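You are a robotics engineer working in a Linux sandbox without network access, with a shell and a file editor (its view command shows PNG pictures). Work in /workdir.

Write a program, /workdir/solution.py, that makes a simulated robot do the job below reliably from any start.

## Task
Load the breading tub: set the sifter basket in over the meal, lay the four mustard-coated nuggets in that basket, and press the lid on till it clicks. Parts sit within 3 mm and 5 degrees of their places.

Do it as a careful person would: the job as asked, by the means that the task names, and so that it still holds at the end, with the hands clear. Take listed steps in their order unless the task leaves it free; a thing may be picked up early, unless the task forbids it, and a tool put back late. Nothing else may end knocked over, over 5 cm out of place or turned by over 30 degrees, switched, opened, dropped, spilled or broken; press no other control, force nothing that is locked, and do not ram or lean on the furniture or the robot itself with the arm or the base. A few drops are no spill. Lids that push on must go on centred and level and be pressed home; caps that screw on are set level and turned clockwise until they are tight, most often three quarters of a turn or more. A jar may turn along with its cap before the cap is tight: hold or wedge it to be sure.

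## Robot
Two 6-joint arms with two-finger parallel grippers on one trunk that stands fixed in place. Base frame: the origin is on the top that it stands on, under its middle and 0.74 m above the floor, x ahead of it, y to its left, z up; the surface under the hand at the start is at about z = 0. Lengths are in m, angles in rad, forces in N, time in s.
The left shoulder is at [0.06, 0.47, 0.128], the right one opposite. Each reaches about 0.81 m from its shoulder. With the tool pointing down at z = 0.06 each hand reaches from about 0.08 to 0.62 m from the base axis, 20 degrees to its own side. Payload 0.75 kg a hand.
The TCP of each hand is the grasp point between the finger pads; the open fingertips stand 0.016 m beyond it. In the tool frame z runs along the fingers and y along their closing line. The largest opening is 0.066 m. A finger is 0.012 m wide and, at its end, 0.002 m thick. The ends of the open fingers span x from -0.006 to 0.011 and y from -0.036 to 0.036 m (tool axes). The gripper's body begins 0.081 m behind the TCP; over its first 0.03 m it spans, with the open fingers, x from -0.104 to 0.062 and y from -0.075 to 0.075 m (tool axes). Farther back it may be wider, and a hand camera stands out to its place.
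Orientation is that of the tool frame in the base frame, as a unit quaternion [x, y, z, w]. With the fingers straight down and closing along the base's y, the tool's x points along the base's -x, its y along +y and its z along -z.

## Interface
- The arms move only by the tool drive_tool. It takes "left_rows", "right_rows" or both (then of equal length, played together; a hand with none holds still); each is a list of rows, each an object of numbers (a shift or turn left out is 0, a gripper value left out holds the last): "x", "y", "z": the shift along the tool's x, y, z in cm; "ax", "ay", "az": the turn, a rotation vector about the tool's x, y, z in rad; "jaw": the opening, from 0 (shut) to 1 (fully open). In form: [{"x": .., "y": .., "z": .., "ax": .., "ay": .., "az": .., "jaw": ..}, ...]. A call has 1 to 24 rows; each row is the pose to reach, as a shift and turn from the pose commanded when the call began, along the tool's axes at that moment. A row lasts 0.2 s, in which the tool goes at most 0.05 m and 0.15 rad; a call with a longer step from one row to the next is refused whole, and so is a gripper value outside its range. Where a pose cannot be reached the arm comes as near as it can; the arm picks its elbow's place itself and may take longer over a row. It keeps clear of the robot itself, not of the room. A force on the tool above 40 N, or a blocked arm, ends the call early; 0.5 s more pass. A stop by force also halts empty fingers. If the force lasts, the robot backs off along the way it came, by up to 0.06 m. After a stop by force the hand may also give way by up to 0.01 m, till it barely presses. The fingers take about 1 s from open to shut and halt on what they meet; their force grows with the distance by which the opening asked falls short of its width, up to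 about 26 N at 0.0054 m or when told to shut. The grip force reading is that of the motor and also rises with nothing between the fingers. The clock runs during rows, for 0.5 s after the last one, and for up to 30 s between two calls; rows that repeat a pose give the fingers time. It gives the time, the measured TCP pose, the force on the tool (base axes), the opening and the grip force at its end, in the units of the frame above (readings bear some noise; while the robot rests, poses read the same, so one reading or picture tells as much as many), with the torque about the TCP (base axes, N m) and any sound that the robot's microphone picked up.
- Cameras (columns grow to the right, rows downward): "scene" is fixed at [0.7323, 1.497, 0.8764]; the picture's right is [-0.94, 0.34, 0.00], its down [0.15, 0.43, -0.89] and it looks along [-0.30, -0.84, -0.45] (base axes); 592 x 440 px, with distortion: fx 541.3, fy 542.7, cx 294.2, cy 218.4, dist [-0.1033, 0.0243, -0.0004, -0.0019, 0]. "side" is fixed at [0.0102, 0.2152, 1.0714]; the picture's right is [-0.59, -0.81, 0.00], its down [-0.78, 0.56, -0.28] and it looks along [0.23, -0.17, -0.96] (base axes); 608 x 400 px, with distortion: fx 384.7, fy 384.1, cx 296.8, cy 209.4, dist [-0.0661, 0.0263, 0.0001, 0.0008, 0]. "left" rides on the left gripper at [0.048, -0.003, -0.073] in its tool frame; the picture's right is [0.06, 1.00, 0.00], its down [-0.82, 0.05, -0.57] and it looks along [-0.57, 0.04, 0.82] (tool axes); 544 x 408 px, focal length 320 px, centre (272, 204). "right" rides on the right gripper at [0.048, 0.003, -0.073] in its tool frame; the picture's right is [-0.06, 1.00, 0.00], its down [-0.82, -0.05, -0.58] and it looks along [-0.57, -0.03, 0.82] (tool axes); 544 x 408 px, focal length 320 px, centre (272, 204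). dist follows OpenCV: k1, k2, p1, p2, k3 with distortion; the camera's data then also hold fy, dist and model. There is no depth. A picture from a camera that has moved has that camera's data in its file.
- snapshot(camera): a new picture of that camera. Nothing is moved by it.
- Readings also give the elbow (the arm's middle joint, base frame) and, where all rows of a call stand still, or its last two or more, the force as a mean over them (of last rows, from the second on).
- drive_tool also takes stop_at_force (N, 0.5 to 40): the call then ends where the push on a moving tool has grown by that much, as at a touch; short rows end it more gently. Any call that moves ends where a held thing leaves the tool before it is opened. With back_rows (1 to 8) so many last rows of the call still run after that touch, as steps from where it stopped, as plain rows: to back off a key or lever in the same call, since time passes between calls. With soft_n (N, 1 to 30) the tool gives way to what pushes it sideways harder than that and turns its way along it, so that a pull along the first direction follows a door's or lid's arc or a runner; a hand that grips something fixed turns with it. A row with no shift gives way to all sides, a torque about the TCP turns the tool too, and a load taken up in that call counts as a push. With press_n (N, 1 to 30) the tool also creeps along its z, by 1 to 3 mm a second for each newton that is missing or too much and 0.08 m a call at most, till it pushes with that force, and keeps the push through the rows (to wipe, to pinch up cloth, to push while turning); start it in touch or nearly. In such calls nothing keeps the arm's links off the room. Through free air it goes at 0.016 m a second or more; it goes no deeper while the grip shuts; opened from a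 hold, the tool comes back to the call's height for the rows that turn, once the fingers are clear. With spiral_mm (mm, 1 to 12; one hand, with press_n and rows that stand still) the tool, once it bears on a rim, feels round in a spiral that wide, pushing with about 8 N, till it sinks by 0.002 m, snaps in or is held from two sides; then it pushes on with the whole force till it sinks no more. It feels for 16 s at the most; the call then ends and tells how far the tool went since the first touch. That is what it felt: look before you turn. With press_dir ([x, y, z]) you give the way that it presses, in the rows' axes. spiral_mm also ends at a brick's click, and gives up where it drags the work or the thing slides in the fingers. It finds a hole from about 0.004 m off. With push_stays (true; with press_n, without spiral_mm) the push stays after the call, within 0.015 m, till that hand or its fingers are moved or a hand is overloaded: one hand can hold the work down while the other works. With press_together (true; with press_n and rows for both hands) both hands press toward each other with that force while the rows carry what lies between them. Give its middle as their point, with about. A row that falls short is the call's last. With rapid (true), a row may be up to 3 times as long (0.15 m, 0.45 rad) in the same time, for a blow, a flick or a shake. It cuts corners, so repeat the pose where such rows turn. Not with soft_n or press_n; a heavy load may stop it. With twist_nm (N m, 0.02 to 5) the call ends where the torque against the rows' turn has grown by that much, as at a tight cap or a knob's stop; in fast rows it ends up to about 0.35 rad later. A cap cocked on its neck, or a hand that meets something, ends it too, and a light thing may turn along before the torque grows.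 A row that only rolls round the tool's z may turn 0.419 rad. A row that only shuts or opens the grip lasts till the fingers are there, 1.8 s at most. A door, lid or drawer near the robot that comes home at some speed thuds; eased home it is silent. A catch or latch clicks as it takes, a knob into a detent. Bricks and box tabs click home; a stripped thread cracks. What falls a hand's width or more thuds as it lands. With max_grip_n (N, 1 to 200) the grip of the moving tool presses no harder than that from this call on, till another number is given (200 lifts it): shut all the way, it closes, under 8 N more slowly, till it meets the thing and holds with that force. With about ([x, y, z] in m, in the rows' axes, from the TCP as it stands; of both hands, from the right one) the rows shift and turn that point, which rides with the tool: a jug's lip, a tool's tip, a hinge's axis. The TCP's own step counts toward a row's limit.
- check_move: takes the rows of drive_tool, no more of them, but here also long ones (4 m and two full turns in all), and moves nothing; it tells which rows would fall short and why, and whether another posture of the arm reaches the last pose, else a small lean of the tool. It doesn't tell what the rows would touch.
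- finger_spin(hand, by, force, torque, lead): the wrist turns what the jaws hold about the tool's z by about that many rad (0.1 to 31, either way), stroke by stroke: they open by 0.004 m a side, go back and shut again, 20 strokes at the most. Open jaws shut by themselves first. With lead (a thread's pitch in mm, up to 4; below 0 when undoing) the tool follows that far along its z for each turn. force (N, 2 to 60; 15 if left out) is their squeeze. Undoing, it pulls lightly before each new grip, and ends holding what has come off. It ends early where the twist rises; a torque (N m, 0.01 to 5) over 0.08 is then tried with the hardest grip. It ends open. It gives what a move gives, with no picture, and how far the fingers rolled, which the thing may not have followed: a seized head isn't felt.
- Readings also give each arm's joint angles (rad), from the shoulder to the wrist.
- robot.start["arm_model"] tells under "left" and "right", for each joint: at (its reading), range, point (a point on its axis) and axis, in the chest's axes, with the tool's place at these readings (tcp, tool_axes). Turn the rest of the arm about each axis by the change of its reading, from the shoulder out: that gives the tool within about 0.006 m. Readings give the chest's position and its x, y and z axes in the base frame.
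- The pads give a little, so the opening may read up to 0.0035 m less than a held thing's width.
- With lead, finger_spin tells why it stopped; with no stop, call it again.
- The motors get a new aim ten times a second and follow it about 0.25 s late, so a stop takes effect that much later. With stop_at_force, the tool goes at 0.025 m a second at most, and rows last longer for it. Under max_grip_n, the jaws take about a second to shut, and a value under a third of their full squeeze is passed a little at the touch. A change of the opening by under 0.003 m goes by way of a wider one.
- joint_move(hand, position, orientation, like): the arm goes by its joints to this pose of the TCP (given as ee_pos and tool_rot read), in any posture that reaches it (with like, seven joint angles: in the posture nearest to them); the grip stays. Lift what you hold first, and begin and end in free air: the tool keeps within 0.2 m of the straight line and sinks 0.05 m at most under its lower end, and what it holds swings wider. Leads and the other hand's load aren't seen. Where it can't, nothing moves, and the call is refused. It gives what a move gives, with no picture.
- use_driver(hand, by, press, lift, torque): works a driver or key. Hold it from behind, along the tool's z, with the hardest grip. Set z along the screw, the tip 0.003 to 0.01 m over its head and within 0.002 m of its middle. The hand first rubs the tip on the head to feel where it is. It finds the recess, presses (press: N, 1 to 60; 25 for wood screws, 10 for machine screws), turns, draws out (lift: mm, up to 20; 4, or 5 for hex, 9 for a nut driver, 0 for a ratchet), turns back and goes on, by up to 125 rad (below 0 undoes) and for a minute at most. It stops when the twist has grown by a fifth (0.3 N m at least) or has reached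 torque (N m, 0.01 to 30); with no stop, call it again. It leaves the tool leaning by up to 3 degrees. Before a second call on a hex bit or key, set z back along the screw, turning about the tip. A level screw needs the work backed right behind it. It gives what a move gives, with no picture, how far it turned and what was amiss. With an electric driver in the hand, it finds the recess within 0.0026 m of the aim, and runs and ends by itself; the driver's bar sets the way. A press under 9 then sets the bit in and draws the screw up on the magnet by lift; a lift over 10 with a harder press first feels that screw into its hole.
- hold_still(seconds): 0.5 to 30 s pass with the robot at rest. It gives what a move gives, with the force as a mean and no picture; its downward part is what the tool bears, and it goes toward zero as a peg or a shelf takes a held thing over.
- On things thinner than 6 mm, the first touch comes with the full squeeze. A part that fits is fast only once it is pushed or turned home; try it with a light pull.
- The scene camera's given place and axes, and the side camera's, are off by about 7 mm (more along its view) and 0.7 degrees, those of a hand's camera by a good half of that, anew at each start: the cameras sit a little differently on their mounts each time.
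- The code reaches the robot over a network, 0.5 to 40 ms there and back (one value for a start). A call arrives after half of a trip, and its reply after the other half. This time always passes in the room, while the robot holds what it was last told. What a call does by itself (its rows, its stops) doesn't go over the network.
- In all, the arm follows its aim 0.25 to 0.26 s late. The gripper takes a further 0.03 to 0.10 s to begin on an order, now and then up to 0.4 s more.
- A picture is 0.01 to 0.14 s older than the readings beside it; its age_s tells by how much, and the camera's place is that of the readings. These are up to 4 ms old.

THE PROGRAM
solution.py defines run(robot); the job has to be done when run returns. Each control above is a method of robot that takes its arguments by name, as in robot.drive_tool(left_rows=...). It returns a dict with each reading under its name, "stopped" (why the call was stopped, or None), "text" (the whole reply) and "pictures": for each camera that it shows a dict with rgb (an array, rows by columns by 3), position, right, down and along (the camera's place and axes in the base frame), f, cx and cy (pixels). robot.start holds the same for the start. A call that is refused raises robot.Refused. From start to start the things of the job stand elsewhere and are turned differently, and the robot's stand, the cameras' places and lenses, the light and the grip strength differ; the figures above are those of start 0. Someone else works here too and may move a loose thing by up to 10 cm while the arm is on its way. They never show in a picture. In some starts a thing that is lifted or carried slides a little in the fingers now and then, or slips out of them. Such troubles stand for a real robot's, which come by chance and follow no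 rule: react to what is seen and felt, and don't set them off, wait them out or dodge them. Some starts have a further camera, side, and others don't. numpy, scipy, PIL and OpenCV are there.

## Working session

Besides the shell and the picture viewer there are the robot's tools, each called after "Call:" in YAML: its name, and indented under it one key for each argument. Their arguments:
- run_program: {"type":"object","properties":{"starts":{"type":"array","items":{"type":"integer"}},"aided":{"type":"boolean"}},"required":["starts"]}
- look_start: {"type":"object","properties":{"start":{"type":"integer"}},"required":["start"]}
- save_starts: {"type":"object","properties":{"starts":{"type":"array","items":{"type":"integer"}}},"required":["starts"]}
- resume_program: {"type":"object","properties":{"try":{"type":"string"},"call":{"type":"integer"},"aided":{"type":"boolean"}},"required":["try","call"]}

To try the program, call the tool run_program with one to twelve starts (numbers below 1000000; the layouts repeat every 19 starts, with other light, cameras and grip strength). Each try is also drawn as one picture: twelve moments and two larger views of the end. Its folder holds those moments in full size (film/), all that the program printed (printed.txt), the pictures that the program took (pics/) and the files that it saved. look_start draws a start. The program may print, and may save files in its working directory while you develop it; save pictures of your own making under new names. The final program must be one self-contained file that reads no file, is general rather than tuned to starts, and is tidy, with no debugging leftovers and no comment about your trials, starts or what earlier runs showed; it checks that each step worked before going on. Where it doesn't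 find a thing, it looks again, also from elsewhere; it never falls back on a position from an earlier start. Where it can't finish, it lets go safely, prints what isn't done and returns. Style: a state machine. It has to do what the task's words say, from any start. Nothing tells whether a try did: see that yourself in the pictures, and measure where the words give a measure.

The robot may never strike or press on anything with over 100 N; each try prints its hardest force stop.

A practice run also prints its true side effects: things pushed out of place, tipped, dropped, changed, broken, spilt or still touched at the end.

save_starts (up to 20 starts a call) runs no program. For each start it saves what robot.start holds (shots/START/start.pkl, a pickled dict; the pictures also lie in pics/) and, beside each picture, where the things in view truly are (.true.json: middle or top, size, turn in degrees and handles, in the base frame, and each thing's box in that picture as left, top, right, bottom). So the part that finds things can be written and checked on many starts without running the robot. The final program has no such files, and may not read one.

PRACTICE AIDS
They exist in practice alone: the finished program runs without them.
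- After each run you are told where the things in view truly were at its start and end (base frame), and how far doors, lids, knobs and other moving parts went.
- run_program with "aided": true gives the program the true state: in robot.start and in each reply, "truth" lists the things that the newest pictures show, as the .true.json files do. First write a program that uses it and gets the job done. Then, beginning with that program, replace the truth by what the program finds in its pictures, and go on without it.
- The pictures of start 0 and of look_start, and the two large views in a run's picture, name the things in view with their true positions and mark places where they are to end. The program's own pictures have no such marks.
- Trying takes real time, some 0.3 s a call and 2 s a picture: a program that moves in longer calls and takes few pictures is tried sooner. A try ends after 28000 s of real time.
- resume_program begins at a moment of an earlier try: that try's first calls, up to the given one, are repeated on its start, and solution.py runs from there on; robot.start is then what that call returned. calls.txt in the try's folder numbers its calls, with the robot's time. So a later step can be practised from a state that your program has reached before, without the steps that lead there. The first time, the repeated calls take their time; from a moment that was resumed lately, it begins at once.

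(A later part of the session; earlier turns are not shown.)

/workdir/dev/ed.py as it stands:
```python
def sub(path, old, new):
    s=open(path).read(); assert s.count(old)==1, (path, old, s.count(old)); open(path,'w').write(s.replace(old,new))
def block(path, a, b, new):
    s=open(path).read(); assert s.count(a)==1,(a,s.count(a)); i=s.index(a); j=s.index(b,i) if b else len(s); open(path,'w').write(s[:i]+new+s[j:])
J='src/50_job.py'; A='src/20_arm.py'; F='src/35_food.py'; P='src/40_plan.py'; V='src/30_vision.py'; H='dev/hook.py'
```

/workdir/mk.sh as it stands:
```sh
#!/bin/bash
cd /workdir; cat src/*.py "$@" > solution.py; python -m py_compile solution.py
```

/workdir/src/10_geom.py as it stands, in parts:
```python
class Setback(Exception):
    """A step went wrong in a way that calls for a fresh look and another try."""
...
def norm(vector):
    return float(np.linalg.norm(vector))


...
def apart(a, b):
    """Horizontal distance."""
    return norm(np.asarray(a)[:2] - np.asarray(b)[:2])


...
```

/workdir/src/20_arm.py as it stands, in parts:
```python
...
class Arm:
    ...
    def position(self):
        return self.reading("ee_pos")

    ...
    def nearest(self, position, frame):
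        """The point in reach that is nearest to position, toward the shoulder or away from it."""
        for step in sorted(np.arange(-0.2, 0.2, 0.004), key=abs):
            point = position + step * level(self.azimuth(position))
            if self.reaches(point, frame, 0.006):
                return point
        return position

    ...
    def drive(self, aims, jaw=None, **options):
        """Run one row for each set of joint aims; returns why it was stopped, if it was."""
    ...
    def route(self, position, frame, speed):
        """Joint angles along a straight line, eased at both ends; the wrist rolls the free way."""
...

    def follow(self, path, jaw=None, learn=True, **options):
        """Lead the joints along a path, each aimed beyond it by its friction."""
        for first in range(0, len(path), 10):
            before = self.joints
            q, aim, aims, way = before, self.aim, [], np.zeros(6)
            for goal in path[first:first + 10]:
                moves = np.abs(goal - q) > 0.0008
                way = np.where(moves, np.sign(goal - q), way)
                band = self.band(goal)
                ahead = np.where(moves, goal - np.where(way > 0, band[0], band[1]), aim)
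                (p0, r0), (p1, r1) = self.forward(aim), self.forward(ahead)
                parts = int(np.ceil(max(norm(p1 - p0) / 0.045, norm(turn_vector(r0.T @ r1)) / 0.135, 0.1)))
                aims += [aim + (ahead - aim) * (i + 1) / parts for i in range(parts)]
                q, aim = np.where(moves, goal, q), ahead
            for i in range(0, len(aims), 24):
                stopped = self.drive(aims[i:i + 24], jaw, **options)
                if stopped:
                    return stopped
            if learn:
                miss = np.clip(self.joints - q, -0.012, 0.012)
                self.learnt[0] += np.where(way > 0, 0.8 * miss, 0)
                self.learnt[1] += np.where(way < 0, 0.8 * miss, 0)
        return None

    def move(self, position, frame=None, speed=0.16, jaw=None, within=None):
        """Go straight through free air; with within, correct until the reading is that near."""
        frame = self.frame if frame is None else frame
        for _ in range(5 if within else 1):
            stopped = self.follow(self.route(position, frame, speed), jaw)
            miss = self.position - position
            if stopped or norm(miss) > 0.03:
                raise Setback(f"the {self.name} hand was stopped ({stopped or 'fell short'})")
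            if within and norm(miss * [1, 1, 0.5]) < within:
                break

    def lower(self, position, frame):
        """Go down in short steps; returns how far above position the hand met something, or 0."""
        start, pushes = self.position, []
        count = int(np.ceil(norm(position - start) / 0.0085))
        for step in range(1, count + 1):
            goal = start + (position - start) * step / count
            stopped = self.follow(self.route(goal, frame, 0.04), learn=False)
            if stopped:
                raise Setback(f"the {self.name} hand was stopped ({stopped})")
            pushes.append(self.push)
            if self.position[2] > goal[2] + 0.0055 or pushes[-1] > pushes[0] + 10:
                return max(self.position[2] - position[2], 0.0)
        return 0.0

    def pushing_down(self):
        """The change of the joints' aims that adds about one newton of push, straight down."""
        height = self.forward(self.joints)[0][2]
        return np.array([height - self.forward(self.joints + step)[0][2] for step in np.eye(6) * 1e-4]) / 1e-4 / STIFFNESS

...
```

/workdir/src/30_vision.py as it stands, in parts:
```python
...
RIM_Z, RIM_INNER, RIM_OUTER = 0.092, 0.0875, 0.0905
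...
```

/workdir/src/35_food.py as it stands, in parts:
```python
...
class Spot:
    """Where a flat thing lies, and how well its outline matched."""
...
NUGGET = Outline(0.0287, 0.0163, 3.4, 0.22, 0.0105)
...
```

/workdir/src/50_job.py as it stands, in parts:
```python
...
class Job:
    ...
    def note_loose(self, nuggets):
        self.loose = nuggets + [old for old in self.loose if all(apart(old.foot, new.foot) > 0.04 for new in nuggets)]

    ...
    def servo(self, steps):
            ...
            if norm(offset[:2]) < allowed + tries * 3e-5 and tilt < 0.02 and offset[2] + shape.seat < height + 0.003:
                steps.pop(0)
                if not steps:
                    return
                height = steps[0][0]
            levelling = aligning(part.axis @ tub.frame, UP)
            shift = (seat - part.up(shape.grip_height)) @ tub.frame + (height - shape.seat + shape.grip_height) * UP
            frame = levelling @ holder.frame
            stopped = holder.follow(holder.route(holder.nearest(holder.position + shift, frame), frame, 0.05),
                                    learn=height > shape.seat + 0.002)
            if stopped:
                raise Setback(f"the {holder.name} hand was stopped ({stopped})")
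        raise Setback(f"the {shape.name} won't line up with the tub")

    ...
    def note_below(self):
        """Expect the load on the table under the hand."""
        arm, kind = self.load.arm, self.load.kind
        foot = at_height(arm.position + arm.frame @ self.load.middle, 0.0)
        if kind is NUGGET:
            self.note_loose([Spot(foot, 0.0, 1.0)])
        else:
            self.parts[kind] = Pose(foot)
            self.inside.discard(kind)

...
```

```bash
cd /workdir; sed -n '5,24p' runs/017_start45/trace.txt | cut -c1-200; grep -B6 -A1 "fingers met" runs/017_start45/trace.txt runs/017_start61/trace.txt -h | cut -c1-170; for s in 55 61 65; do echo == $s; grep -A1 "^ASSESS\|place.*" runs/017_start$s/trace.txt | grep "lower\|tub" | cut -c1-150; done
```

```text
TAKE_BASKET t=22 cpu 5
   [4] locate basket [341.7 227.4   8.5] tilt 1.2 s0.97 n626
   [5] take_round basket [340.8 229.4   7.3] tilt 1.8 s0.89 n392
   [6] take_round basket [339.2 229.1   7. ] tilt 1.7 s0.81 n361
   [6] lower left short 0.0 miss [-0.3  0.2  1. ] [-1.3  0.9  2.1]
   [6] grip left 22.7 21.4
SET_BASKET t=38 cpu 7
   [6] heard None stopped stopped in row 3 (left hand): the held thing left the tool; the commanded pose is now the measured one
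!! SET_BASKET: the left hand was stopped (stopped in row 3 (left hand): the held thing left the tool; the commanded pose is now the measured one)
RECOVER t=41 cpu 7
ASSESS t=51 cpu 7
   [7] tub [354.5  15.1   1.4] 0.00 []
TAKE_BASKET t=53 cpu 7
   [8] locate basket [337.2 225.6   6.3] tilt 1.0 s1.00 n687
   [9] take_round basket [337.2 224.6   7.4] tilt 1.6 s0.90 n402
   [10] take_round basket [335.7 223.3   7. ] tilt 1.7 s0.82 n361
   [10] lower left short 0.0 miss [ 0.1 -1.1  0.4] [-0.7 -0.6  2.3]
   [10] grip left 21.2 20.9
SET_BASKET t=67 cpu 8
   [11] watch_tub tub [356.5  11.7  -4.7] tilt 1.6 s0.68 n171
   [47] nuggets_outside ['[ 492.5 -324.5] -95 s1.83']
   [47] refit [ 360.5 -253. ] -3 s0.28
   [47] grasp right [ 493.3 -324.6   21.6] head -5 lean [ 9.7 -0.8] open 66 clear 13.6 cost 6.4
   [48] close_in ['[ 491.5 -320.5] -95 s1.05']
   [49] close_in ['[ 491.5 -318.5] -95 s1.03']
   [49] lower right short 21.4 miss [ 6.8  2.5 21.4] [-5.  -1.5  0.6]
!! TAKE_NUGGET: the fingers met something on their way round the nugget
RECOVER t=278 cpu 41
--
   [3] tub [ 208.1 -100.6    0.7] 0.00 []
TAKE_BASKET t=14 cpu 3
   [4] locate basket [339.8 155.6  12.5] tilt 5.3 s0.98 n668
   [5] take_round basket [331.  162.2  12.1] tilt 5.9 s0.89 n352
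   [6] take_round basket [322.8 160.2  10.4] tilt 5.8 s0.78 n326
   [6] lower left short 21.4 miss [-0.1  1.5 21.4] [-2.   5.7 -0.7]
!! TAKE_BASKET: the fingers met the basket's knob
RECOVER t=32 cpu 6
== 55
   [2] tub [ 268.4 -104.5   -0.4] 0.00 []
   [19] tub [ 266.1 -103.5   -1.1] 0.92 ['basket'] [-0.8 -1.8 -2. ] tilt 1.6 true [-1. -2. 38.] 0 laid []
   [27] lower right short 0.0 miss [-0.6  0.3 -0.3] [-0.5  0.   2. ]
   [28] tub [ 266.4 -103.1   -1. ] 0.93 ['basket'] [-0.9 -1.8 -2. ] tilt 1.9 true [-1. -2. 38.] 0 laid ['47@11 s1.07']
   [35] lower right short 0.0 miss [-1.4 -0.   1.9] [0.2 1.2 1.8]
   [36] tub [ 266.5 -103.    -1. ] 0.94 ['basket'] [-0.9 -1.8 -2. ] tilt 1.8 true [-1. -2. 38.] 0 laid ['42@102 s1.17', '47@11 s1.07']
   [43] lower right short 0.0 miss [-0.8  0.3 -0.6] [0.1 1.8 2.7]
   [44] tub [ 266.3 -103.    -0.7] 0.95 ['basket'] [-0.8 -1.8 -2. ] tilt 1.9 true [-1. -2. 38.] 0 laid ['47@11 s1.06', '44@101 s1.06', '43@-172 s1.02'
   [55] lower right short 0.0 miss [ 0.1  0.1 -0.1] [0.8 0.7 1.7]
   [56] tub [ 265.9 -105.6   -0.5] 0.93 ['basket'] [-0.9 -1.8 -2. ] tilt 1.8 true [-1. -2. 38.] 0 laid ['47@10 s1.07', '44@99 s1.07', '45@-78 s1.03', 
   [68] tub [ 265.6 -105.2   -2.4] 0.00 ['lid', 'basket'] [-0.9 -1.8 -2. ] tilt 1.8 true [-1. -2. 38.] 0 laid ['47@10 s1.07', '44@99 s1.07', '45@-78 s
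== 61
   [2] tub [ 206.9 -101.6    2.1] 0.00 []
   [7] tub [ 208.2 -100.4    1.6] 0.00 []
   [20] tub [ 207.7 -101.3    1.1] 0.90 ['basket'] [-1.4 -0.6 -1.7] tilt 1.2 true [-1. -1. 38.] 0 laid []
   [28] lower right short 0.0 miss [1.  2.2 0.8] [-0.3  1.1  1.8]
   [29] tub [ 208.4 -100.7    1.4] 0.94 ['basket'] [-0.   1.9 -1.7] tilt 0.8 true [ 0.  2. 38.] 0 laid ['44@-159 s0.97']
   [36] lower right short 0.0 miss [-0.7  1.4  1.4] [0.1 2.6 6.3]
   [37] tub [ 209.8 -100.3    1.7] 0.92 ['basket'] [ 0.   2.  -1.7] tilt 0.8 true [ 0.  1. 38.] 0 laid ['42@19 s1.10', '44@-159 s0.98']
   [44] lower right short 0.0 miss [0.1 1.3 1.7] [0.  1.  3.4]
   [45] tub [208.5 -98.2   1. ] 0.94 ['basket'] [ 0.1  2.3 -1.7] tilt 1.2 true [ 0.  2. 38.] 0 laid ['43@22 s1.11', '44@-157 s0.98', '50@102 s0.95']
   [53] lower right short 0.0 miss [-1.1 -1.2  1.1] [0.8 0.9 2.1]
   [54] tub [208.8 -97.7   1.3] 0.95 ['basket'] [-0.   2.3 -1.8] tilt 1.0 true [ 0.  2. 38.] 0 laid ['43@21 s1.09', '41@-79 s1.08', '44@-157 s0.97', '
   [63] tub [208.1 -98.4   1.4] 0.86 ['basket'] [ 0.7 -0.9 -1.8] tilt 1.2 true [ 1. -1. 38.] 0 laid ['43@21 s1.07', '41@-80 s1.05', '44@-157 s0.97', '
   [79] tub [208.7 -97.9  -0.5] 0.00 ['lid', 'basket'] [ 0.7 -0.9 -1.8] tilt 1.2 true [ 1. -1. 38.] 0 laid ['43@21 s1.07', '41@-80 s1.05', '44@-157 s0
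== 65
   [2] tub [270.2 -50.4   2.7] 0.00 []
   [15] tub [271.1 -51.9   0.6] 0.99 ['basket'] [-0.5 -0.9 -2.1] tilt 1.7 true [-1. -1. 38.] 0 laid []
   [23] lower right short 0.0 miss [ 1.   0.3 -1. ] [0.7 0.7 1.4]
   [24] tub [269.8 -48.8   0.7] 0.98 ['basket'] [-0.6 -0.9 -2.1] tilt 1.5 true [ 0. -1. 38.] 0 laid ['44@103 s1.01']
   [31] lower right short 0.0 miss [-1.   0.3  0.1] [-0.5 -2.5  1.2]
   [32] tub [270.4 -49.1   1.7] 0.95 ['basket'] [-0.5 -0.8 -2.1] tilt 1.4 true [ 0. -1. 38.] 0 laid ['41@-169 s1.13', '45@104 s1.03']
   [39] lower right short 0.0 miss [-0.2 -0.5  1.2] [0.1 1.7 2.4]
   [40] tub [269.9 -48.7   0.5] 0.97 ['basket'] [-0.5 -0.9 -2.1] tilt 1.6 true [ 0. -1. 38.] 0 laid ['41@-169 s1.10', '43@13 s1.03', '45@104 s1.02']
   [47] lower right short 0.0 miss [-0.5  0.4  1.3] [1.  0.4 2.6]
   [48] tub [270.  -48.8   0.7] 0.98 ['basket'] [-0.5 -0.9 -2.1] tilt 1.2 true [ 0. -1. 38.] 0 laid ['41@-169 s1.11', '43@-77 s1.11', '43@13 s1.03', '
   [64] tub [270.8 -48.1  -0.5] 0.00 ['lid', 'basket'] [-0.5 -0.9 -2.1] tilt 1.2 true [-1. -1. 38.] 0 laid ['41@-169 s1.11', '43@-77 s1.11', '43@13 s1
```

```bash
cd /workdir && python - <<'E'
exec(open('dev/ed.py').read())
sub(A,'''            if learn:
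                miss = np.clip(self.joints - q, -0.012, 0.012)
                self.learnt[0] += np.where(way > 0, 0.8 * miss, 0)
                self.learnt[1] += np.where(way < 0, 0.8 * miss, 0)
''','''            if not touching or self.push < 1.5:
                self.learnt += np.array([way > 0, way < 0]) * 0.8 * np.clip(self.joints - q, -0.012, 0.012)
''')
sub(A,'''    def follow(self, path, jaw=None, learn=True, **options):
        """Lead the joints along a path, each aimed beyond it by its friction."""
        for first in range(0, len(path), 10):
            before = self.joints
            q, aim, aims, way = before, self.aim, [], np.zeros(6)
''','''    def follow(self, path, jaw=None, touching=False):
        """Lead the joints along a path, each aimed beyond it by its friction; that is learnt from what
        they miss by, unless the hand may be touching something and feels it."""
        for first in range(0, len(path), 10):
            q, aim, aims, way = self.joints, self.aim, [], np.zeros(6)
''')
sub(A,'''                stopped = self.drive(aims[i:i + 24], jaw, **options)
                if stopped:
                    return stopped
''','''                stopped = self.drive(aims[i:i + 24], jaw)
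                if stopped:
                    raise Setback(f"the {self.name} hand was {stopped}")
''')
sub(A,"-0.012, 0.012)\n        return None\n","-0.012, 0.012)\n")
sub(A,'''            stopped = self.follow(self.route(position, frame, speed), jaw)
            miss = self.position - position
            if stopped or norm(miss) > 0.03:
                raise Setback(f"the {self.name} hand was stopped ({stopped or 'fell short'})")
''','''            self.follow(self.route(position, frame, speed), jaw)
            miss = self.position - position
            if norm(miss) > 0.03:
                raise Setback(f"the {self.name} hand fell short")
''')
block(A,"    def lower(","    def pushing_down(",'''    def lower(self, position, frame):
        """Go down in short steps; returns how far above position the hand met something, or 0."""
        count, pushes = int(np.ceil(norm(position - self.position) / 0.0085)), []
        for goal in [*np.linspace(self.position, position, count + 1)[1:], position]:
            self.follow(self.route(goal, frame, 0.04), touching=True)
            pushes.append(self.push)
            if self.position[2] > goal[2] + 0.0055 and self.push > 2.5 or self.push > pushes[0] + 10:
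                break
            if len(pushes) >= count and self.position[2] < position[2] + 0.0025:
                return 0.0
        return max(self.position[2] - position[2], 0.0)

''')
sub(J,'''            stopped = holder.follow(holder.route(holder.nearest(holder.position + shift, frame), frame, 0.05),
                                    learn=height > shape.seat + 0.002)
            if stopped:
                raise Setback(f"the {holder.name} hand was stopped ({stopped})")
''','''            path = holder.route(holder.nearest(holder.position + shift, frame), frame, 0.05)
            holder.follow(path, touching=height <= shape.seat + 0.002)
''')
sub(J,'''        if kind is NUGGET:
            self.note_loose([Spot(foot, 0.0, 1.0)])
''','''        if kind is NUGGET:
            self.note_loose([Spot(foot, 0.0, 1.0)])
            self.delivered += apart(foot, self.tub.foot) < RIM_INNER
''')
E
./mk.sh dev/hook.py
```

```text
(no output)
```

Call:
run_program:
  starts: [67,68,71,73,60,70,63,58]
  aided: true

```text
start 67: the program ran to its end; ended at 456 s after 301 calls; force stops 0; side effects: none; picture: runs/018_start67/film.png
truly, at the start (base frame, m): breading tub middle [0.397, -0.022, 0.046], turned 84.0 degrees; sifter basket middle [0.394, 0.216, 0.032], turned -107.0 degrees; mustard-coated catfish nugget middle [0.36, -0.359, 0.016], turned -35.0 degrees; mustard-coated catfish nugget middle [0.281, -0.354, 0.016], turned 16.0 degrees; mustard-coated catfish nugget middle [0.181, -0.319, 0.011], turned 136.0 degrees; mustard-coated catfish nugget middle [0.499, -0.348, 0.011], turned -16.0 degrees; breading tub lid middle [0.382, 0.447, 0.028], turned -79.0 degrees; square glass dish middle [0.355, -0.305, 0.014], turned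 -90.0 degrees; green drying board middle [0.362, 0.303, 0.004], turned -89.0 degrees; breading tub leaflet middle [0.61, -0.025, 0.133], turned -90.0 degrees
truly, at the end (base frame, m): breading tub middle [0.397, -0.022, 0.046], turned 84.0 degrees; sifter basket middle [0.398, -0.023, 0.062], turned -126.0 degrees; mustard-coated catfish nugget middle [0.352, -0.023, 0.053], turned -81.0 degrees; mustard-coated catfish nugget middle [0.395, -0.068, 0.053], turned -25.0 degrees; mustard-coated catfish nugget middle [0.447, -0.021, 0.053], turned 106.0 degrees; mustard-coated catfish nugget middle [0.398, 0.015, 0.053], turned -119.0 degrees; breading tub lid middle [0.397, -0.022, 0.104], turned -133.0 degrees; square glass dish middle [0.355, -0.305, 0.014], turned -90.0 degrees; green drying board middle [0.362, 0.303, 0.004], turned -89.0 degrees
pictures 70 cpu 93

start 68: the program ran to its end; ended at 490 s after 339 calls; force stops 0; side effects: none; picture: runs/018_start68/film.png
truly, at the start (base frame, m): breading tub middle [0.191, -0.105, 0.046], turned -66.0 degrees; sifter basket middle [0.343, 0.152, 0.032], turned -94.0 degrees; mustard-coated catfish nugget middle [0.442, -0.202, 0.011], turned -130.0 degrees; mustard-coated catfish nugget middle [0.19, -0.353, 0.011], turned 134.0 degrees; mustard-coated catfish nugget middle [0.413, -0.071, 0.011], turned 164.0 degrees; mustard-coated catfish nugget middle [0.493, -0.403, 0.011], turned 89.0 degrees; breading tub lid middle [0.314, 0.419, 0.027], turned 60.0 degrees; green drying board middle [0.35, 0.257, 0.004], turned -94.0 degrees; breading tub leaflet middle [0.607, -0.123, 0.133], turned -87.0 degrees; square glass dish middle [0.355, -0.355, 0.014], turned -90.0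 degrees
truly, at the end (base frame, m): breading tub middle [0.19, -0.105, 0.046], turned -66.0 degrees; sifter basket middle [0.192, -0.103, 0.062], turned -124.0 degrees; mustard-coated catfish nugget middle [0.231, -0.075, 0.053], turned -28.0 degrees; mustard-coated catfish nugget middle [0.153, -0.13, 0.053], turned 168.0 degrees; mustard-coated catfish nugget middle [0.215, -0.138, 0.053], turned 169.0 degrees; mustard-coated catfish nugget middle [0.169, -0.067, 0.053], turned 168.0 degrees; breading tub lid middle [0.19, -0.105, 0.104], turned -8.0 degrees; square glass dish middle [0.355, -0.355, 0.014], turned -90.0 degrees; green drying board middle [0.35, 0.257, 0.004], turned -94.0 degrees; breading tub leaflet middle [0.607, -0.123, 0.133], turned -87.0 degrees
pictures 81 cpu 91

start 71: the program ran to its end; ended at 468 s after 349 calls; force stops 0; side effects: none; picture: runs/018_start71/film.png
truly, at the start (base frame, m): breading tub middle [0.254, -0.102, 0.046], turned 154.0 degrees; sifter basket middle [0.379, 0.245, 0.032], turned -90.0 degrees; mustard-coated catfish nugget middle [0.295, -0.286, 0.016], turned 121.0 degrees; mustard-coated catfish nugget middle [0.419, -0.532, 0.011], turned 42.0 degrees; mustard-coated catfish nugget middle [0.453, -0.203, 0.011], turned 88.0 degrees; mustard-coated catfish nugget middle [0.326, -0.422, 0.016], turned -139.0 degrees; breading tub lid middle [0.368, 0.454, 0.028], turned -94.0 degrees; square glass dish middle [0.355, -0.355, 0.014], turned -90.0 degrees; green drying board middle [0.354, 0.264, 0.004], turned -90.0 degrees; breading tub leaflet middle [0.612, -0.121, 0.133], turned -91.0 degrees
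truly, at the end (base frame, m): breading tub middle [0.257, -0.111, 0.046], turned 154.0 degrees; sifter basket middle [0.256, -0.111, 0.062], turned -128.0 degrees; mustard-coated catfish nugget middle [0.212, -0.124, 0.053], turned 145.0 degrees; mustard-coated catfish nugget middle [0.296, -0.099, 0.053], turned 154.0 degrees; mustard-coated catfish nugget middle [0.241, -0.072, 0.053], turned 152.0 degrees; mustard-coated catfish nugget middle [0.272, -0.157, 0.053], turned 12.0 degrees; breading tub lid middle [0.257, -0.111, 0.104], turned -157.0 degrees; square glass dish middle [0.355, -0.355, 0.014], turned -90.0 degrees; green drying board middle [0.354, 0.264, 0.004], turned -90.0 degrees; breading tub leaflet middle [0.612, -0.121, 0.133], turned -91.0 degrees
pictures 88 cpu 69

start 73: the program ran to its end; ended at 425 s after 305 calls; force stops 0; side effects: none; picture: runs/018_start73/film.png
truly, at the start (base frame, m): breading tub middle [0.271, -0.066, 0.046], turned 173.0 degrees; sifter basket middle [0.224, 0.175, 0.032], turned 17.0 degrees; mustard-coated catfish nugget middle [0.265, -0.263, 0.016], turned -82.0 degrees; mustard-coated catfish nugget middle [0.38, -0.442, 0.011], turned -74.0 degrees; mustard-coated catfish nugget middle [0.288, -0.343, 0.016], turned -50.0 degrees; mustard-coated catfish nugget middle [0.171, -0.233, 0.011], turned 94.0 degrees; breading tub lid middle [0.306, 0.486, 0.028], turned -68.0 degrees; square glass dish middle [0.305, -0.305, 0.014], turned -90.0 degrees; breading tub leaflet middle [0.567, -0.014, 0.133], turned -88.0 degrees; green drying board middle [0.311, 0.324, 0.004], turned -84.0 degrees
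truly, at the end (base frame, m): breading tub middle [0.272, -0.067, 0.046], turned 172.0 degrees; sifter basket middle [0.272, -0.067, 0.062], turned 7.0 degrees; mustard-coated catfish nugget middle [0.319, -0.058, 0.053], turned -69.0 degrees; mustard-coated catfish nugget middle [0.263, -0.028, 0.053], turned -105.0 degrees; mustard-coated catfish nugget middle [0.232, -0.075, 0.053], turned -50.0 degrees; mustard-coated catfish nugget middle [0.282, -0.115, 0.053], turned -137.0 degrees; breading tub lid middle [0.272, -0.067, 0.104], turned -141.0 degrees; green drying board middle [0.311, 0.324, 0.004], turned -84.0 degrees; square glass dish middle [0.306, -0.305, 0.014], turned -90.0 degrees
pictures 72 cpu 58

start 60: the program ran to its end; ended at 588 s after 414 calls; force stops 0; side effects: none; picture: runs/018_start60/film.png
truly, at the start (base frame, m): breading tub middle [0.386, -0.116, 0.046], turned 73.0 degrees; sifter basket middle [0.363, 0.121, 0.032], turned 164.0 degrees; mustard-coated catfish nugget middle [0.29, -0.283, 0.016], turned 58.0 degrees; mustard-coated catfish nugget middle [0.294, -0.361, 0.016], turned 0.0 degrees; mustard-coated catfish nugget middle [0.383, -0.486, 0.011], turned 7.0 degrees; mustard-coated catfish nugget middle [0.475, -0.284, 0.011], turned 172.0 degrees; breading tub lid middle [0.312, 0.417, 0.026], turned 141.0 degrees; green drying board middle [0.359, 0.241, 0.004], turned -91.0 degrees; square glass dish middle [0.355, -0.355, 0.014], turned -90.0 degrees; breading tub leaflet middle [0.615, -0.095, 0.133], turned -90.0 degrees
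truly, at the end (base frame, m): breading tub middle [0.391, -0.116, 0.046], turned 70.0 degrees; sifter basket middle [0.39, -0.116, 0.062], turned 126.0 degrees; mustard-coated catfish nugget middle [0.395, -0.073, 0.053], turned 130.0 degrees; mustard-coated catfish nugget middle [0.346, -0.115, 0.053], turned -46.0 degrees; mustard-coated catfish nugget middle [0.43, -0.116, 0.053], turned 131.0 degrees; mustard-coated catfish nugget middle [0.381, -0.167, 0.05], turned 66.0 degrees; breading tub lid middle [0.391, -0.116, 0.104], turned 70.0 degrees; square glass dish middle [0.351, -0.358, 0.014], turned -91.0 degrees; green drying board middle [0.359, 0.241, 0.004], turned -91.0 degrees; breading tub leaflet middle [0.615, -0.095, 0.133], turned -90.0 degrees
[66 t=377] LAY_NUGGET: the nugget has slipped out
pictures 103 cpu 89

start 70: the program ran to its end; ended at 602 s after 388 calls; force stops 0; side effects: none; picture: runs/018_start70/film.png
truly, at the start (base frame, m): breading tub middle [0.264, 0.024, 0.046], turned -178.0 degrees; sifter basket middle [0.232, 0.269, 0.031], turned 0.0 degrees; mustard-coated catfish nugget middle [0.284, -0.108, 0.011], turned -80.0 degrees; mustard-coated catfish nugget middle [0.221, -0.324, 0.011], turned 159.0 degrees; mustard-coated catfish nugget middle [0.411, 0.04, 0.011], turned -76.0 degrees; mustard-coated catfish nugget middle [0.325, -0.386, 0.011], turned 59.0 degrees; breading tub lid middle [0.343, 0.49, 0.028], turned 11.0 degrees; green drying board middle [0.347, 0.345, 0.004], turned -90.0 degrees; breading tub leaflet middle [0.607, -0.099, 0.133], turned -89.0 degrees; square glass dish middle [0.355, -0.255, 0.014], turned -90.0 degrees
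truly, at the end (base frame, m): breading tub middle [0.264, 0.026, 0.046], turned -178.0 degrees; sifter basket middle [0.265, 0.026, 0.062], turned -17.0 degrees; mustard-coated catfish nugget middle [0.31, 0.045, 0.053], turned -44.0 degrees; mustard-coated catfish nugget middle [0.248, 0.07, 0.053], turned -180.0 degrees; mustard-coated catfish nugget middle [0.227, 0.01, 0.053], turned 66.0 degrees; mustard-coated catfish nugget middle [0.286, -0.015, 0.053], turned 168.0 degrees; breading tub lid middle [0.264, 0.026, 0.104], turned -60.0 degrees; green drying board middle [0.347, 0.345, 0.004], turned -90.0 degrees; square glass dish middle [0.356, -0.255, 0.014], turned -90.0 degrees; breading tub leaflet middle [0.607, -0.099, 0.133], turned -89.0 degrees
[22 t=113] TAKE_NUGGET: the fingers missed the nugget
[42 t=285] LAY_NUGGET: the right hand was stopped in row 4 (right hand): the held thing left the tool; the commanded pose is now the measured one
pictures 86 cpu 108

start 63: the program ran to its end; ended at 598 s after 378 calls; force stops 0; side effects: none; picture: runs/018_start63/film.png
truly, at the start (base frame, m): breading tub middle [0.309, -0.082, 0.046], turned 3.0 degrees; sifter basket middle [0.246, 0.191, 0.032], turned -173.0 degrees; mustard-coated catfish nugget middle [0.153, 0.033, 0.011], turned -15.0 degrees; mustard-coated catfish nugget middle [0.236, -0.29, 0.016], turned 50.0 degrees; mustard-coated catfish nugget middle [0.309, -0.261, 0.016], turned 16.0 degrees; mustard-coated catfish nugget middle [0.178, -0.388, 0.011], turned 17.0 degrees; breading tub lid middle [0.285, 0.46, 0.028], turned 61.0 degrees; square glass dish middle [0.305, -0.305, 0.014], turned -90.0 degrees; breading tub leaflet middle [0.552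, 0.058, 0.133], turned -90.0 degrees; green drying board middle [0.304, 0.327, 0.004], turned -89.0 degrees
truly, at the end (base frame, m): breading tub middle [0.309, -0.086, 0.046], turned 4.0 degrees; sifter basket middle [0.168, 0.07, 0.04], turned 166.0 degrees; mustard-coated catfish nugget middle [0.153, 0.032, 0.011], turned -15.0 degrees; mustard-coated catfish nugget middle [0.236, -0.29, 0.016], turned 50.0 degrees; mustard-coated catfish nugget middle [0.309, -0.261, 0.016], turned 16.0 degrees; mustard-coated catfish nugget middle [0.178, -0.388, 0.011], turned 17.0 degrees; breading tub lid middle [0.285, 0.46, 0.028], turned 61.0 degrees; green drying board middle [0.304, 0.327, 0.004], turned -89.0 degrees; square glass dish middle [0.305, -0.305, 0.014], turned -90.0 degrees; breading tub leaflet middle [0.552, 0.058, 0.133], turned -90.0 degrees
[11 t=61] SET_BASKET: the tub has moved
[13 t=78] SET_BASKET: the held basket isn't to be seen
[15 t=99] SET_BASKET: the held basket isn't to be seen
[17 t=119] SET_BASKET: the held basket isn't to be seen
[19 t=139] SET_BASKET: the held basket isn't to be seen
[21 t=160] SET_BASKET: the held basket isn't to be seen
[23 t=181] SET_BASKET: the held basket isn't to be seen
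[25 t=202] SET_BASKET: the held basket isn't to be seen
[27 t=223] SET_BASKET: the held basket isn't to be seen
[29 t=243] SET_BASKET: the held basket isn't to be seen
[31 t=262] SET_BASKET: the held basket isn't to be seen
[33 t=283] SET_BASKET: the held basket isn't to be seen
[35 t=304] SET_BASKET: the held basket isn't to be seen
[37 t=323] SET_BASKET: the held basket isn't to be seen
[39 t=344] SET_BASKET: the held basket isn't to be seen
[41 t=365] SET_BASKET: the held basket isn't to be seen
[43 t=384] SET_BASKET: the held basket isn't to be seen
[45 t=405] SET_BASKET: the held basket isn't to be seen
[47 t=426] SET_BASKET: the held basket isn't to be seen
[49 t=445] SET_BASKET: the held basket isn't to be seen
[51 t=466] SET_BASKET: the held basket isn't to be seen
[53 t=486] SET_BASKET: the held basket isn't to be seen
[55 t=506] SET_BASKET: the held basket isn't to be seen
[86 t=570] SET_BASKET: the basket won't line up with the tub
[86 t=576] Not done: set the basket in the tub; lay 4 more nugget(s) in it; press the lid on
pictures 87 cpu 137

start 58: the program ran to its end; ended at 542 s after 362 calls; force stops 0; side effects: none; picture: runs/018_start58/film.png
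truly, at the start (base frame, m): breading tub middle [0.355, 0.015, 0.046], turned -85.0 degrees; sifter basket middle [0.237, 0.257, 0.032], turned 127.0 degrees; mustard-coated catfish nugget middle [0.224, -0.235, 0.011], turned 118.0 degrees; mustard-coated catfish nugget middle [0.491, -0.277, 0.011], turned 32.0 degrees; mustard-coated catfish nugget middle [0.394, -0.196, 0.016], turned 2.0 degrees; mustard-coated catfish nugget middle [0.401, -0.121, 0.011], turned -92.0 degrees; breading tub lid middle [0.321, 0.539, 0.027], turned 15.0 degrees; square glass dish middle [0.355, -0.255, 0.014], turned -90.0 degrees; green drying board middle [0.358, 0.365, 0.004], turned -94.0 degrees; breading tub leaflet middle [0.601, -0.01, 0.133], turned -89.0 degrees
truly, at the end (base frame, m): breading tub middle [0.353, 0.011, 0.046], turned -84.0 degrees; sifter basket middle [0.354, 0.009, 0.062], turned 122.0 degrees; mustard-coated catfish nugget middle [0.349, 0.056, 0.053], turned 170.0 degrees; mustard-coated catfish nugget middle [0.401, 0.016, 0.053], turned -83.0 degrees; mustard-coated catfish nugget middle [0.307, 0.003, 0.053], turned -56.0 degrees; mustard-coated catfish nugget middle [0.362, -0.042, 0.063], turned -159.0 degrees; breading tub lid middle [0.353, 0.011, 0.104], turned -57.0 degrees; green drying board middle [0.358, 0.365, 0.004], turned -94.0 degrees; square glass dish middle [0.358, -0.254, 0.014], turned -91.0 degrees
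[30 t=170] TAKE_NUGGET: the nugget isn't where it was
[55 t=383] TAKE_NUGGET: the right hand was stopped in row 2 (right hand): the held thing left the tool; the commanded pose is now the measured one
pictures 76 cpu 80
```

```bash
cd /workdir; wc -l src/* dev/hook.py; cat src/00_head.py src/10_geom.py src/20_arm.py
```

```text
   20 src/00_head.py
   68 src/10_geom.py
  233 src/20_arm.py
  325 src/30_vision.py
  120 src/35_food.py
  173 src/40_plan.py
  651 src/50_job.py
   72 dev/hook.py
 1662 total
"""Load the breading tub: basket in, four nuggets in the basket, lid pressed on.

The arms' readings lie some millimetres and degrees off the truth, so all fine work is
measured in the hand cameras, relative to the fingers or to the tub. One hand carries a round
part while the other hand's camera watches it go in.
"""
import copy
import itertools
import re
from collections import Counter
from dataclasses import dataclass, field
from enum import Enum

import cv2
import numpy as np
from scipy import ndimage, signal
from scipy.spatial.transform import Rotation

UP = np.array([0.0, 0.0, 1.0])


class Setback(Exception):
    """A step went wrong in a way that calls for a fresh look and another try."""


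# ---------------------------------------------------------------- geometry

def turn(vector):
    return Rotation.from_rotvec(vector).as_matrix()


def turn_vector(matrix):
    return Rotation.from_matrix(matrix).as_rotvec()


def norm(vector):
    return float(np.linalg.norm(vector))


def unit(vector):
    return np.asarray(vector, float) / max(norm(vector), 1e-12)


def wrap(angle):
    return (angle + np.pi) % (2 * np.pi) - np.pi


def level(angle):
    """The horizontal unit vector with this compass angle."""
    return np.array([np.cos(angle), np.sin(angle), 0.0])


def bearing(vector):
    return float(np.arctan2(vector[1], vector[0]))


def at_height(point, z):
    return np.array([point[0], point[1], z])


def apart(a, b):
    """Horizontal distance."""
    return norm(np.asarray(a)[:2] - np.asarray(b)[:2])


def radius_from(points, centre):
    return np.hypot(points[..., 0] - centre[0], points[..., 1] - centre[1])


def angle_between(a, b):
    return float(np.arctan2(norm(np.cross(a, b)), np.dot(a, b)))


def aligning(a, b):
    """The least rotation that takes direction a to direction b."""
    return turn(unit(np.cross(a, b)) * angle_between(a, b))


def tool_frame(heading, lean=(0.0, 0.0)):
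    """Tool axes with the camera looking toward heading; lean swings the fingers that way (rad)."""
    return turn([lean[1], -lean[0], 0.0]) @ turn(UP * heading) @ np.diag([-1.0, 1.0, -1.0])


def heading_and_lean(frame):
    swing = aligning(-UP, frame[:, 2])
    vector = turn_vector(swing)
    return bearing(-(swing.T @ frame)[:, 0]), np.array([-vector[1], vector[0]])


# ---------------------------------------------------------------- arms

JOINTS = [0, 1, 3, 4, 5, 6]           # the moving ones among an arm's seven readings
FLANGE = np.array([[0.0, 0.0, 1.0], [0.0, 1.0, 0.0], [-1.0, 0.0, 0.0]])
STIFFNESS = 180 * np.array([1, 1, 1, 0.4, 0.4, 0.4])   # N m / rad
OPENING = 0.066


class Arm:
    """One arm. Its joints stick within a band round their aim, so each is aimed past its goal."""

    def __init__(self, rig, name):
        self.rig, self.name = rig, name
        model = rig.robot.start["arm_model"][name]
        points = np.array(model["point"])
        self.shoulder = points[1] + rig.robot.start["chest position"]
        self.side = np.sign(model["axis"][0][2])
        self.upper = norm(points[3] - points[1])
        self.fore = norm(points[5] - points[3])
        self.hand = norm(model["tcp"] - points[5])
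        rise = np.arctan2((points[3] - points[1])[2],
                          (points[3] - points[1]) @ level(self.side * model["at"][0]))
        self.crook = np.pi / 2 - model["at"][1] - rise
        self.limits = np.array(model["range"])[JOINTS] + [0.06, -0.06]
        self.limits[4, 0] = 0.2       # stay off the wrist's singular pose
        self.learnt = np.zeros((2, 6))
        self.aim = self.joints - self.band(self.joints).mean(0)
        self.mounts = []              # sightings of the camera's offset from its given place

    def reading(self, key):
        return np.array(self.rig.reply[f"{self.name}_{key}"], float)

    @property
    def position(self):
        return self.reading("ee_pos")

    @property
    def frame(self):
        return Rotation.from_quat(self.reading("tool_rot")).as_matrix()

    @property
    def joints(self):
        return self.reading("joint angles")[JOINTS]

    @property
    def width(self):
        return float(self.reading("width"))

    @property
    def push(self):
        """The upward force on the tool."""
        return float(self.reading("wrist_force")[2])

    @property
    def mount(self):
        return np.median(self.mounts, 0) if self.mounts else np.zeros(3)

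    def look(self):
        shot = self.rig.robot.snapshot(camera=self.name)["pictures"][self.name]
        if len(self.mounts) < 3 and self.width > OPENING - 0.001:
            offset = camera_offset(Picture(shot), self.position, self.frame, self.width)
            self.mounts += [] if offset is None else [offset]
        return Picture(shot, self.mount)

    def azimuth(self, point):
        return bearing(point - self.shoulder)

    def forward(self, q):
        rise = np.pi / 2 - self.crook - q[1]
        slope = np.pi / 2 - q[1] - q[2]
        out = level(self.side * q[0])
        wrist = (self.shoulder + self.upper * (np.cos(rise) * out + np.sin(rise) * UP)
                 + self.fore * (np.cos(slope) * out + np.sin(slope) * UP))
        frame = (Rotation.from_euler("ZY", [self.side * q[0], -slope]) * Rotation.from_euler(
            "XYX", [self.side * q[3], q[4], self.side * q[5]])).as_matrix() @ FLANGE
        return wrist + self.hand * frame[:, 2], frame

    def inverse(self, position, frame, spare=0.004):
        """Joint angles for a pose, or None if it isn't in reach with this much to spare."""
        span = position - self.hand * frame[:, 2] - self.shoulder
        length = norm(span)
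        if not 0.1 + spare < length < self.upper + self.fore - spare:
            return None
        lift = np.arccos((self.upper**2 + length**2 - self.fore**2) / (2 * self.upper * length))
        inner = np.arccos((self.upper**2 + self.fore**2 - length**2) / (2 * self.upper * self.fore))
        rise = np.arctan2(span[2], norm(span[:2])) + lift
        slope = rise + inner - np.pi
        forearm = Rotation.from_euler("ZY", [bearing(span), -slope]).as_matrix()
        a, b, c = Rotation.from_matrix(forearm.T @ frame @ FLANGE.T).as_euler("XYX")
        q = np.array([self.side * bearing(span), np.pi / 2 - self.crook - rise,
                      rise - slope + self.crook, self.side * a, b, self.side * c])
        inside = np.all(q > self.limits[:, 0] + 5 * spare) and np.all(q < self.limits[:, 1] - 5 * spare)
        return q if inside and abs(a) < 1.7 else None

    def reaches(self, position, frame, spare=0.012):
        return self.inverse(position, frame, spare) is not None

    def nearest(self, position, frame):
        """The point in reach that is nearest to position, toward the shoulder or away from it."""
        for step in sorted(np.arange(-0.2, 0.2, 0.004), key=abs):
            point = position + step * level(self.azimuth(position))
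            if self.reaches(point, frame, 0.006):
                return point
        return position

    def band(self, q):
        """How far each joint rests from its aim after rising (row 0) and after falling (row 1)."""
        elbow = self.upper * np.sin(q[1] + self.crook)
        hand = self.hand * np.sin(q[1] + q[2] + q[4])
        rising = [-5, 2 + 25 * elbow, 2, -3, -4 + 35 * hand, -6]
        falling = [5, 18 + 80 * elbow + 30 * hand, 20 + 60 * hand, 3, 70 * hand, 6]
        return np.array([rising, falling]) / 1000 + self.learnt

    def rows(self, poses):
        start, axes = self.forward(self.aim)
        steps = [[*(axes.T @ (position - start) * 100), *turn_vector(axes.T @ frame)] for position, frame in poses]
        return [dict(zip(("x", "y", "z", "ax", "ay", "az"), map(float, step))) for step in steps]

    def drive(self, aims, jaw=None, **options):
        """Run one row for each set of joint aims; returns why it was stopped, if it was."""
        rows = self.rows(map(self.forward, aims))
        if jaw is not None:
            rows = [dict(row, jaw=float(np.clip(jaw / OPENING, 0, 1))) for row in rows]
        stopped = self.rig.call("drive_tool", **{f"{self.name}_rows": rows}, **options)["stopped"]
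        self.aim = aims[-1]
        if stopped:
            self.aim = self.joints - self.band(self.joints).mean(0)
        return stopped

    def route(self, position, frame, speed):
        """Joint angles along a straight line, eased at both ends; the wrist rolls the free way."""
        ends = []
        for point, axes in ((self.position, self.frame), (position, frame)):
            heading, lean = heading_and_lean(axes)
            wrist = point - self.hand * axes[:, 2]
            ends.append(np.r_[point, self.azimuth(wrist) + wrap(heading - self.azimuth(wrist)), lean])
        change = ends[1] - ends[0]
        count = 1 + int(np.ceil(max(norm(change[:3]) / (speed * 0.2), norm(change[3:]) / 0.1)))
        steps = np.minimum(np.minimum(np.arange(1, count + 2), np.arange(count + 1, 0, -1)), 2.0)
        path = []
        for share in np.cumsum(steps) / steps.sum():
            way = ends[0] + share * change
            path.append(self.inverse(way[:3], tool_frame(way[3], way[4:]), 0.002))
        if path[-1] is None:
            raise Setback(f"the {self.name} hand can't reach {np.round(position, 3)}")
        return [q for q in path if q is not None]

    def follow(self, path, jaw=None, touching=False):
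        """Lead the joints along a path, each aimed beyond it by its friction; that is learnt from what
        they miss by, unless the hand may be touching something and feels it."""
        for first in range(0, len(path), 10):
            q, aim, aims, way = self.joints, self.aim, [], np.zeros(6)
            for goal in path[first:first + 10]:
                moves = np.abs(goal - q) > 0.0008
                way = np.where(moves, np.sign(goal - q), way)
                band = self.band(goal)
                ahead = np.where(moves, goal - np.where(way > 0, band[0], band[1]), aim)
                (p0, r0), (p1, r1) = self.forward(aim), self.forward(ahead)
                parts = int(np.ceil(max(norm(p1 - p0) / 0.045, norm(turn_vector(r0.T @ r1)) / 0.135, 0.1)))
                aims += [aim + (ahead - aim) * (i + 1) / parts for i in range(parts)]
                q, aim = np.where(moves, goal, q), ahead
            for i in range(0, len(aims), 24):
                stopped = self.drive(aims[i:i + 24], jaw)
                if stopped:
                    raise Setback(f"the {self.name} hand was {stopped}")
            if not touching or self.push < 1.5:
                self.learnt += np.array([way > 0, way < 0]) * 0.8 * np.clip(self.joints - q, -0.012, 0.012)

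    def move(self, position, frame=None, speed=0.16, jaw=None, within=None):
        """Go straight through free air; with within, correct until the reading is that near."""
        frame = self.frame if frame is None else frame
        for _ in range(5 if within else 1):
            self.follow(self.route(position, frame, speed), jaw)
            miss = self.position - position
            if norm(miss) > 0.03:
                raise Setback(f"the {self.name} hand fell short")
            if within and norm(miss * [1, 1, 0.5]) < within:
                break

    def lower(self, position, frame):
        """Go down in short steps; returns how far above position the hand met something, or 0."""
        count, pushes = int(np.ceil(norm(position - self.position) / 0.0085)), []
        for goal in [*np.linspace(self.position, position, count + 1)[1:], position]:
            self.follow(self.route(goal, frame, 0.04), touching=True)
            pushes.append(self.push)
            if self.position[2] > goal[2] + 0.0055 and self.push > 2.5 or self.push > pushes[0] + 10:
                break
            if len(pushes) >= count and self.position[2] < position[2] + 0.0025:
                return 0.0
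        return max(self.position[2] - position[2], 0.0)

    def pushing_down(self):
        """The change of the joints' aims that adds about one newton of push, straight down."""
        height = self.forward(self.joints)[0][2]
        return np.array([height - self.forward(self.joints + step)[0][2] for step in np.eye(6) * 1e-4]) / 1e-4 / STIFFNESS

    def allows(self, poses):
        """Whether the robot would follow these poses without meeting itself."""
        reply = self.rig.robot.check_move(**{f"{self.name}_rows": self.rows(poses)})
        return "every row is in reach" in reply["text"]

    def grip(self, opening, **options):
        self.drive([self.aim] * 3, opening, **options)

    def reset_aim(self):
        """In free air, after a stop: give the arm an absolute aim, so that it is known again."""
        position, frame = self.forward(self.aim)
        self.rig.call("joint_move", hand=self.name, position=position.tolist(),
                      orientation=Rotation.from_matrix(frame).as_quat().tolist(),
                      like=np.insert(self.aim, 2, 0.0).tolist())


class Rig:
    """The robot with its newest readings."""

    def __init__(self, robot):
        self.robot, self.reply = robot, robot.start
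        self.left, self.right = Arm(self, "left"), Arm(self, "right")
        self.arms = (self.left, self.right)
        self.clicked = False      # whether the lid was heard to click

    def call(self, control, **arguments):
        try:
            self.reply = getattr(self.robot, control)(**arguments)
        except self.robot.Refused as refusal:
            raise Setback(f"{control} was refused: {refusal}") from refusal
        self.clicked |= bool(re.search("snap|click", str(self.reply.get("heard"))))
        return self.reply

    def other(self, arm):
        return self.right if arm is self.left else self.left
```

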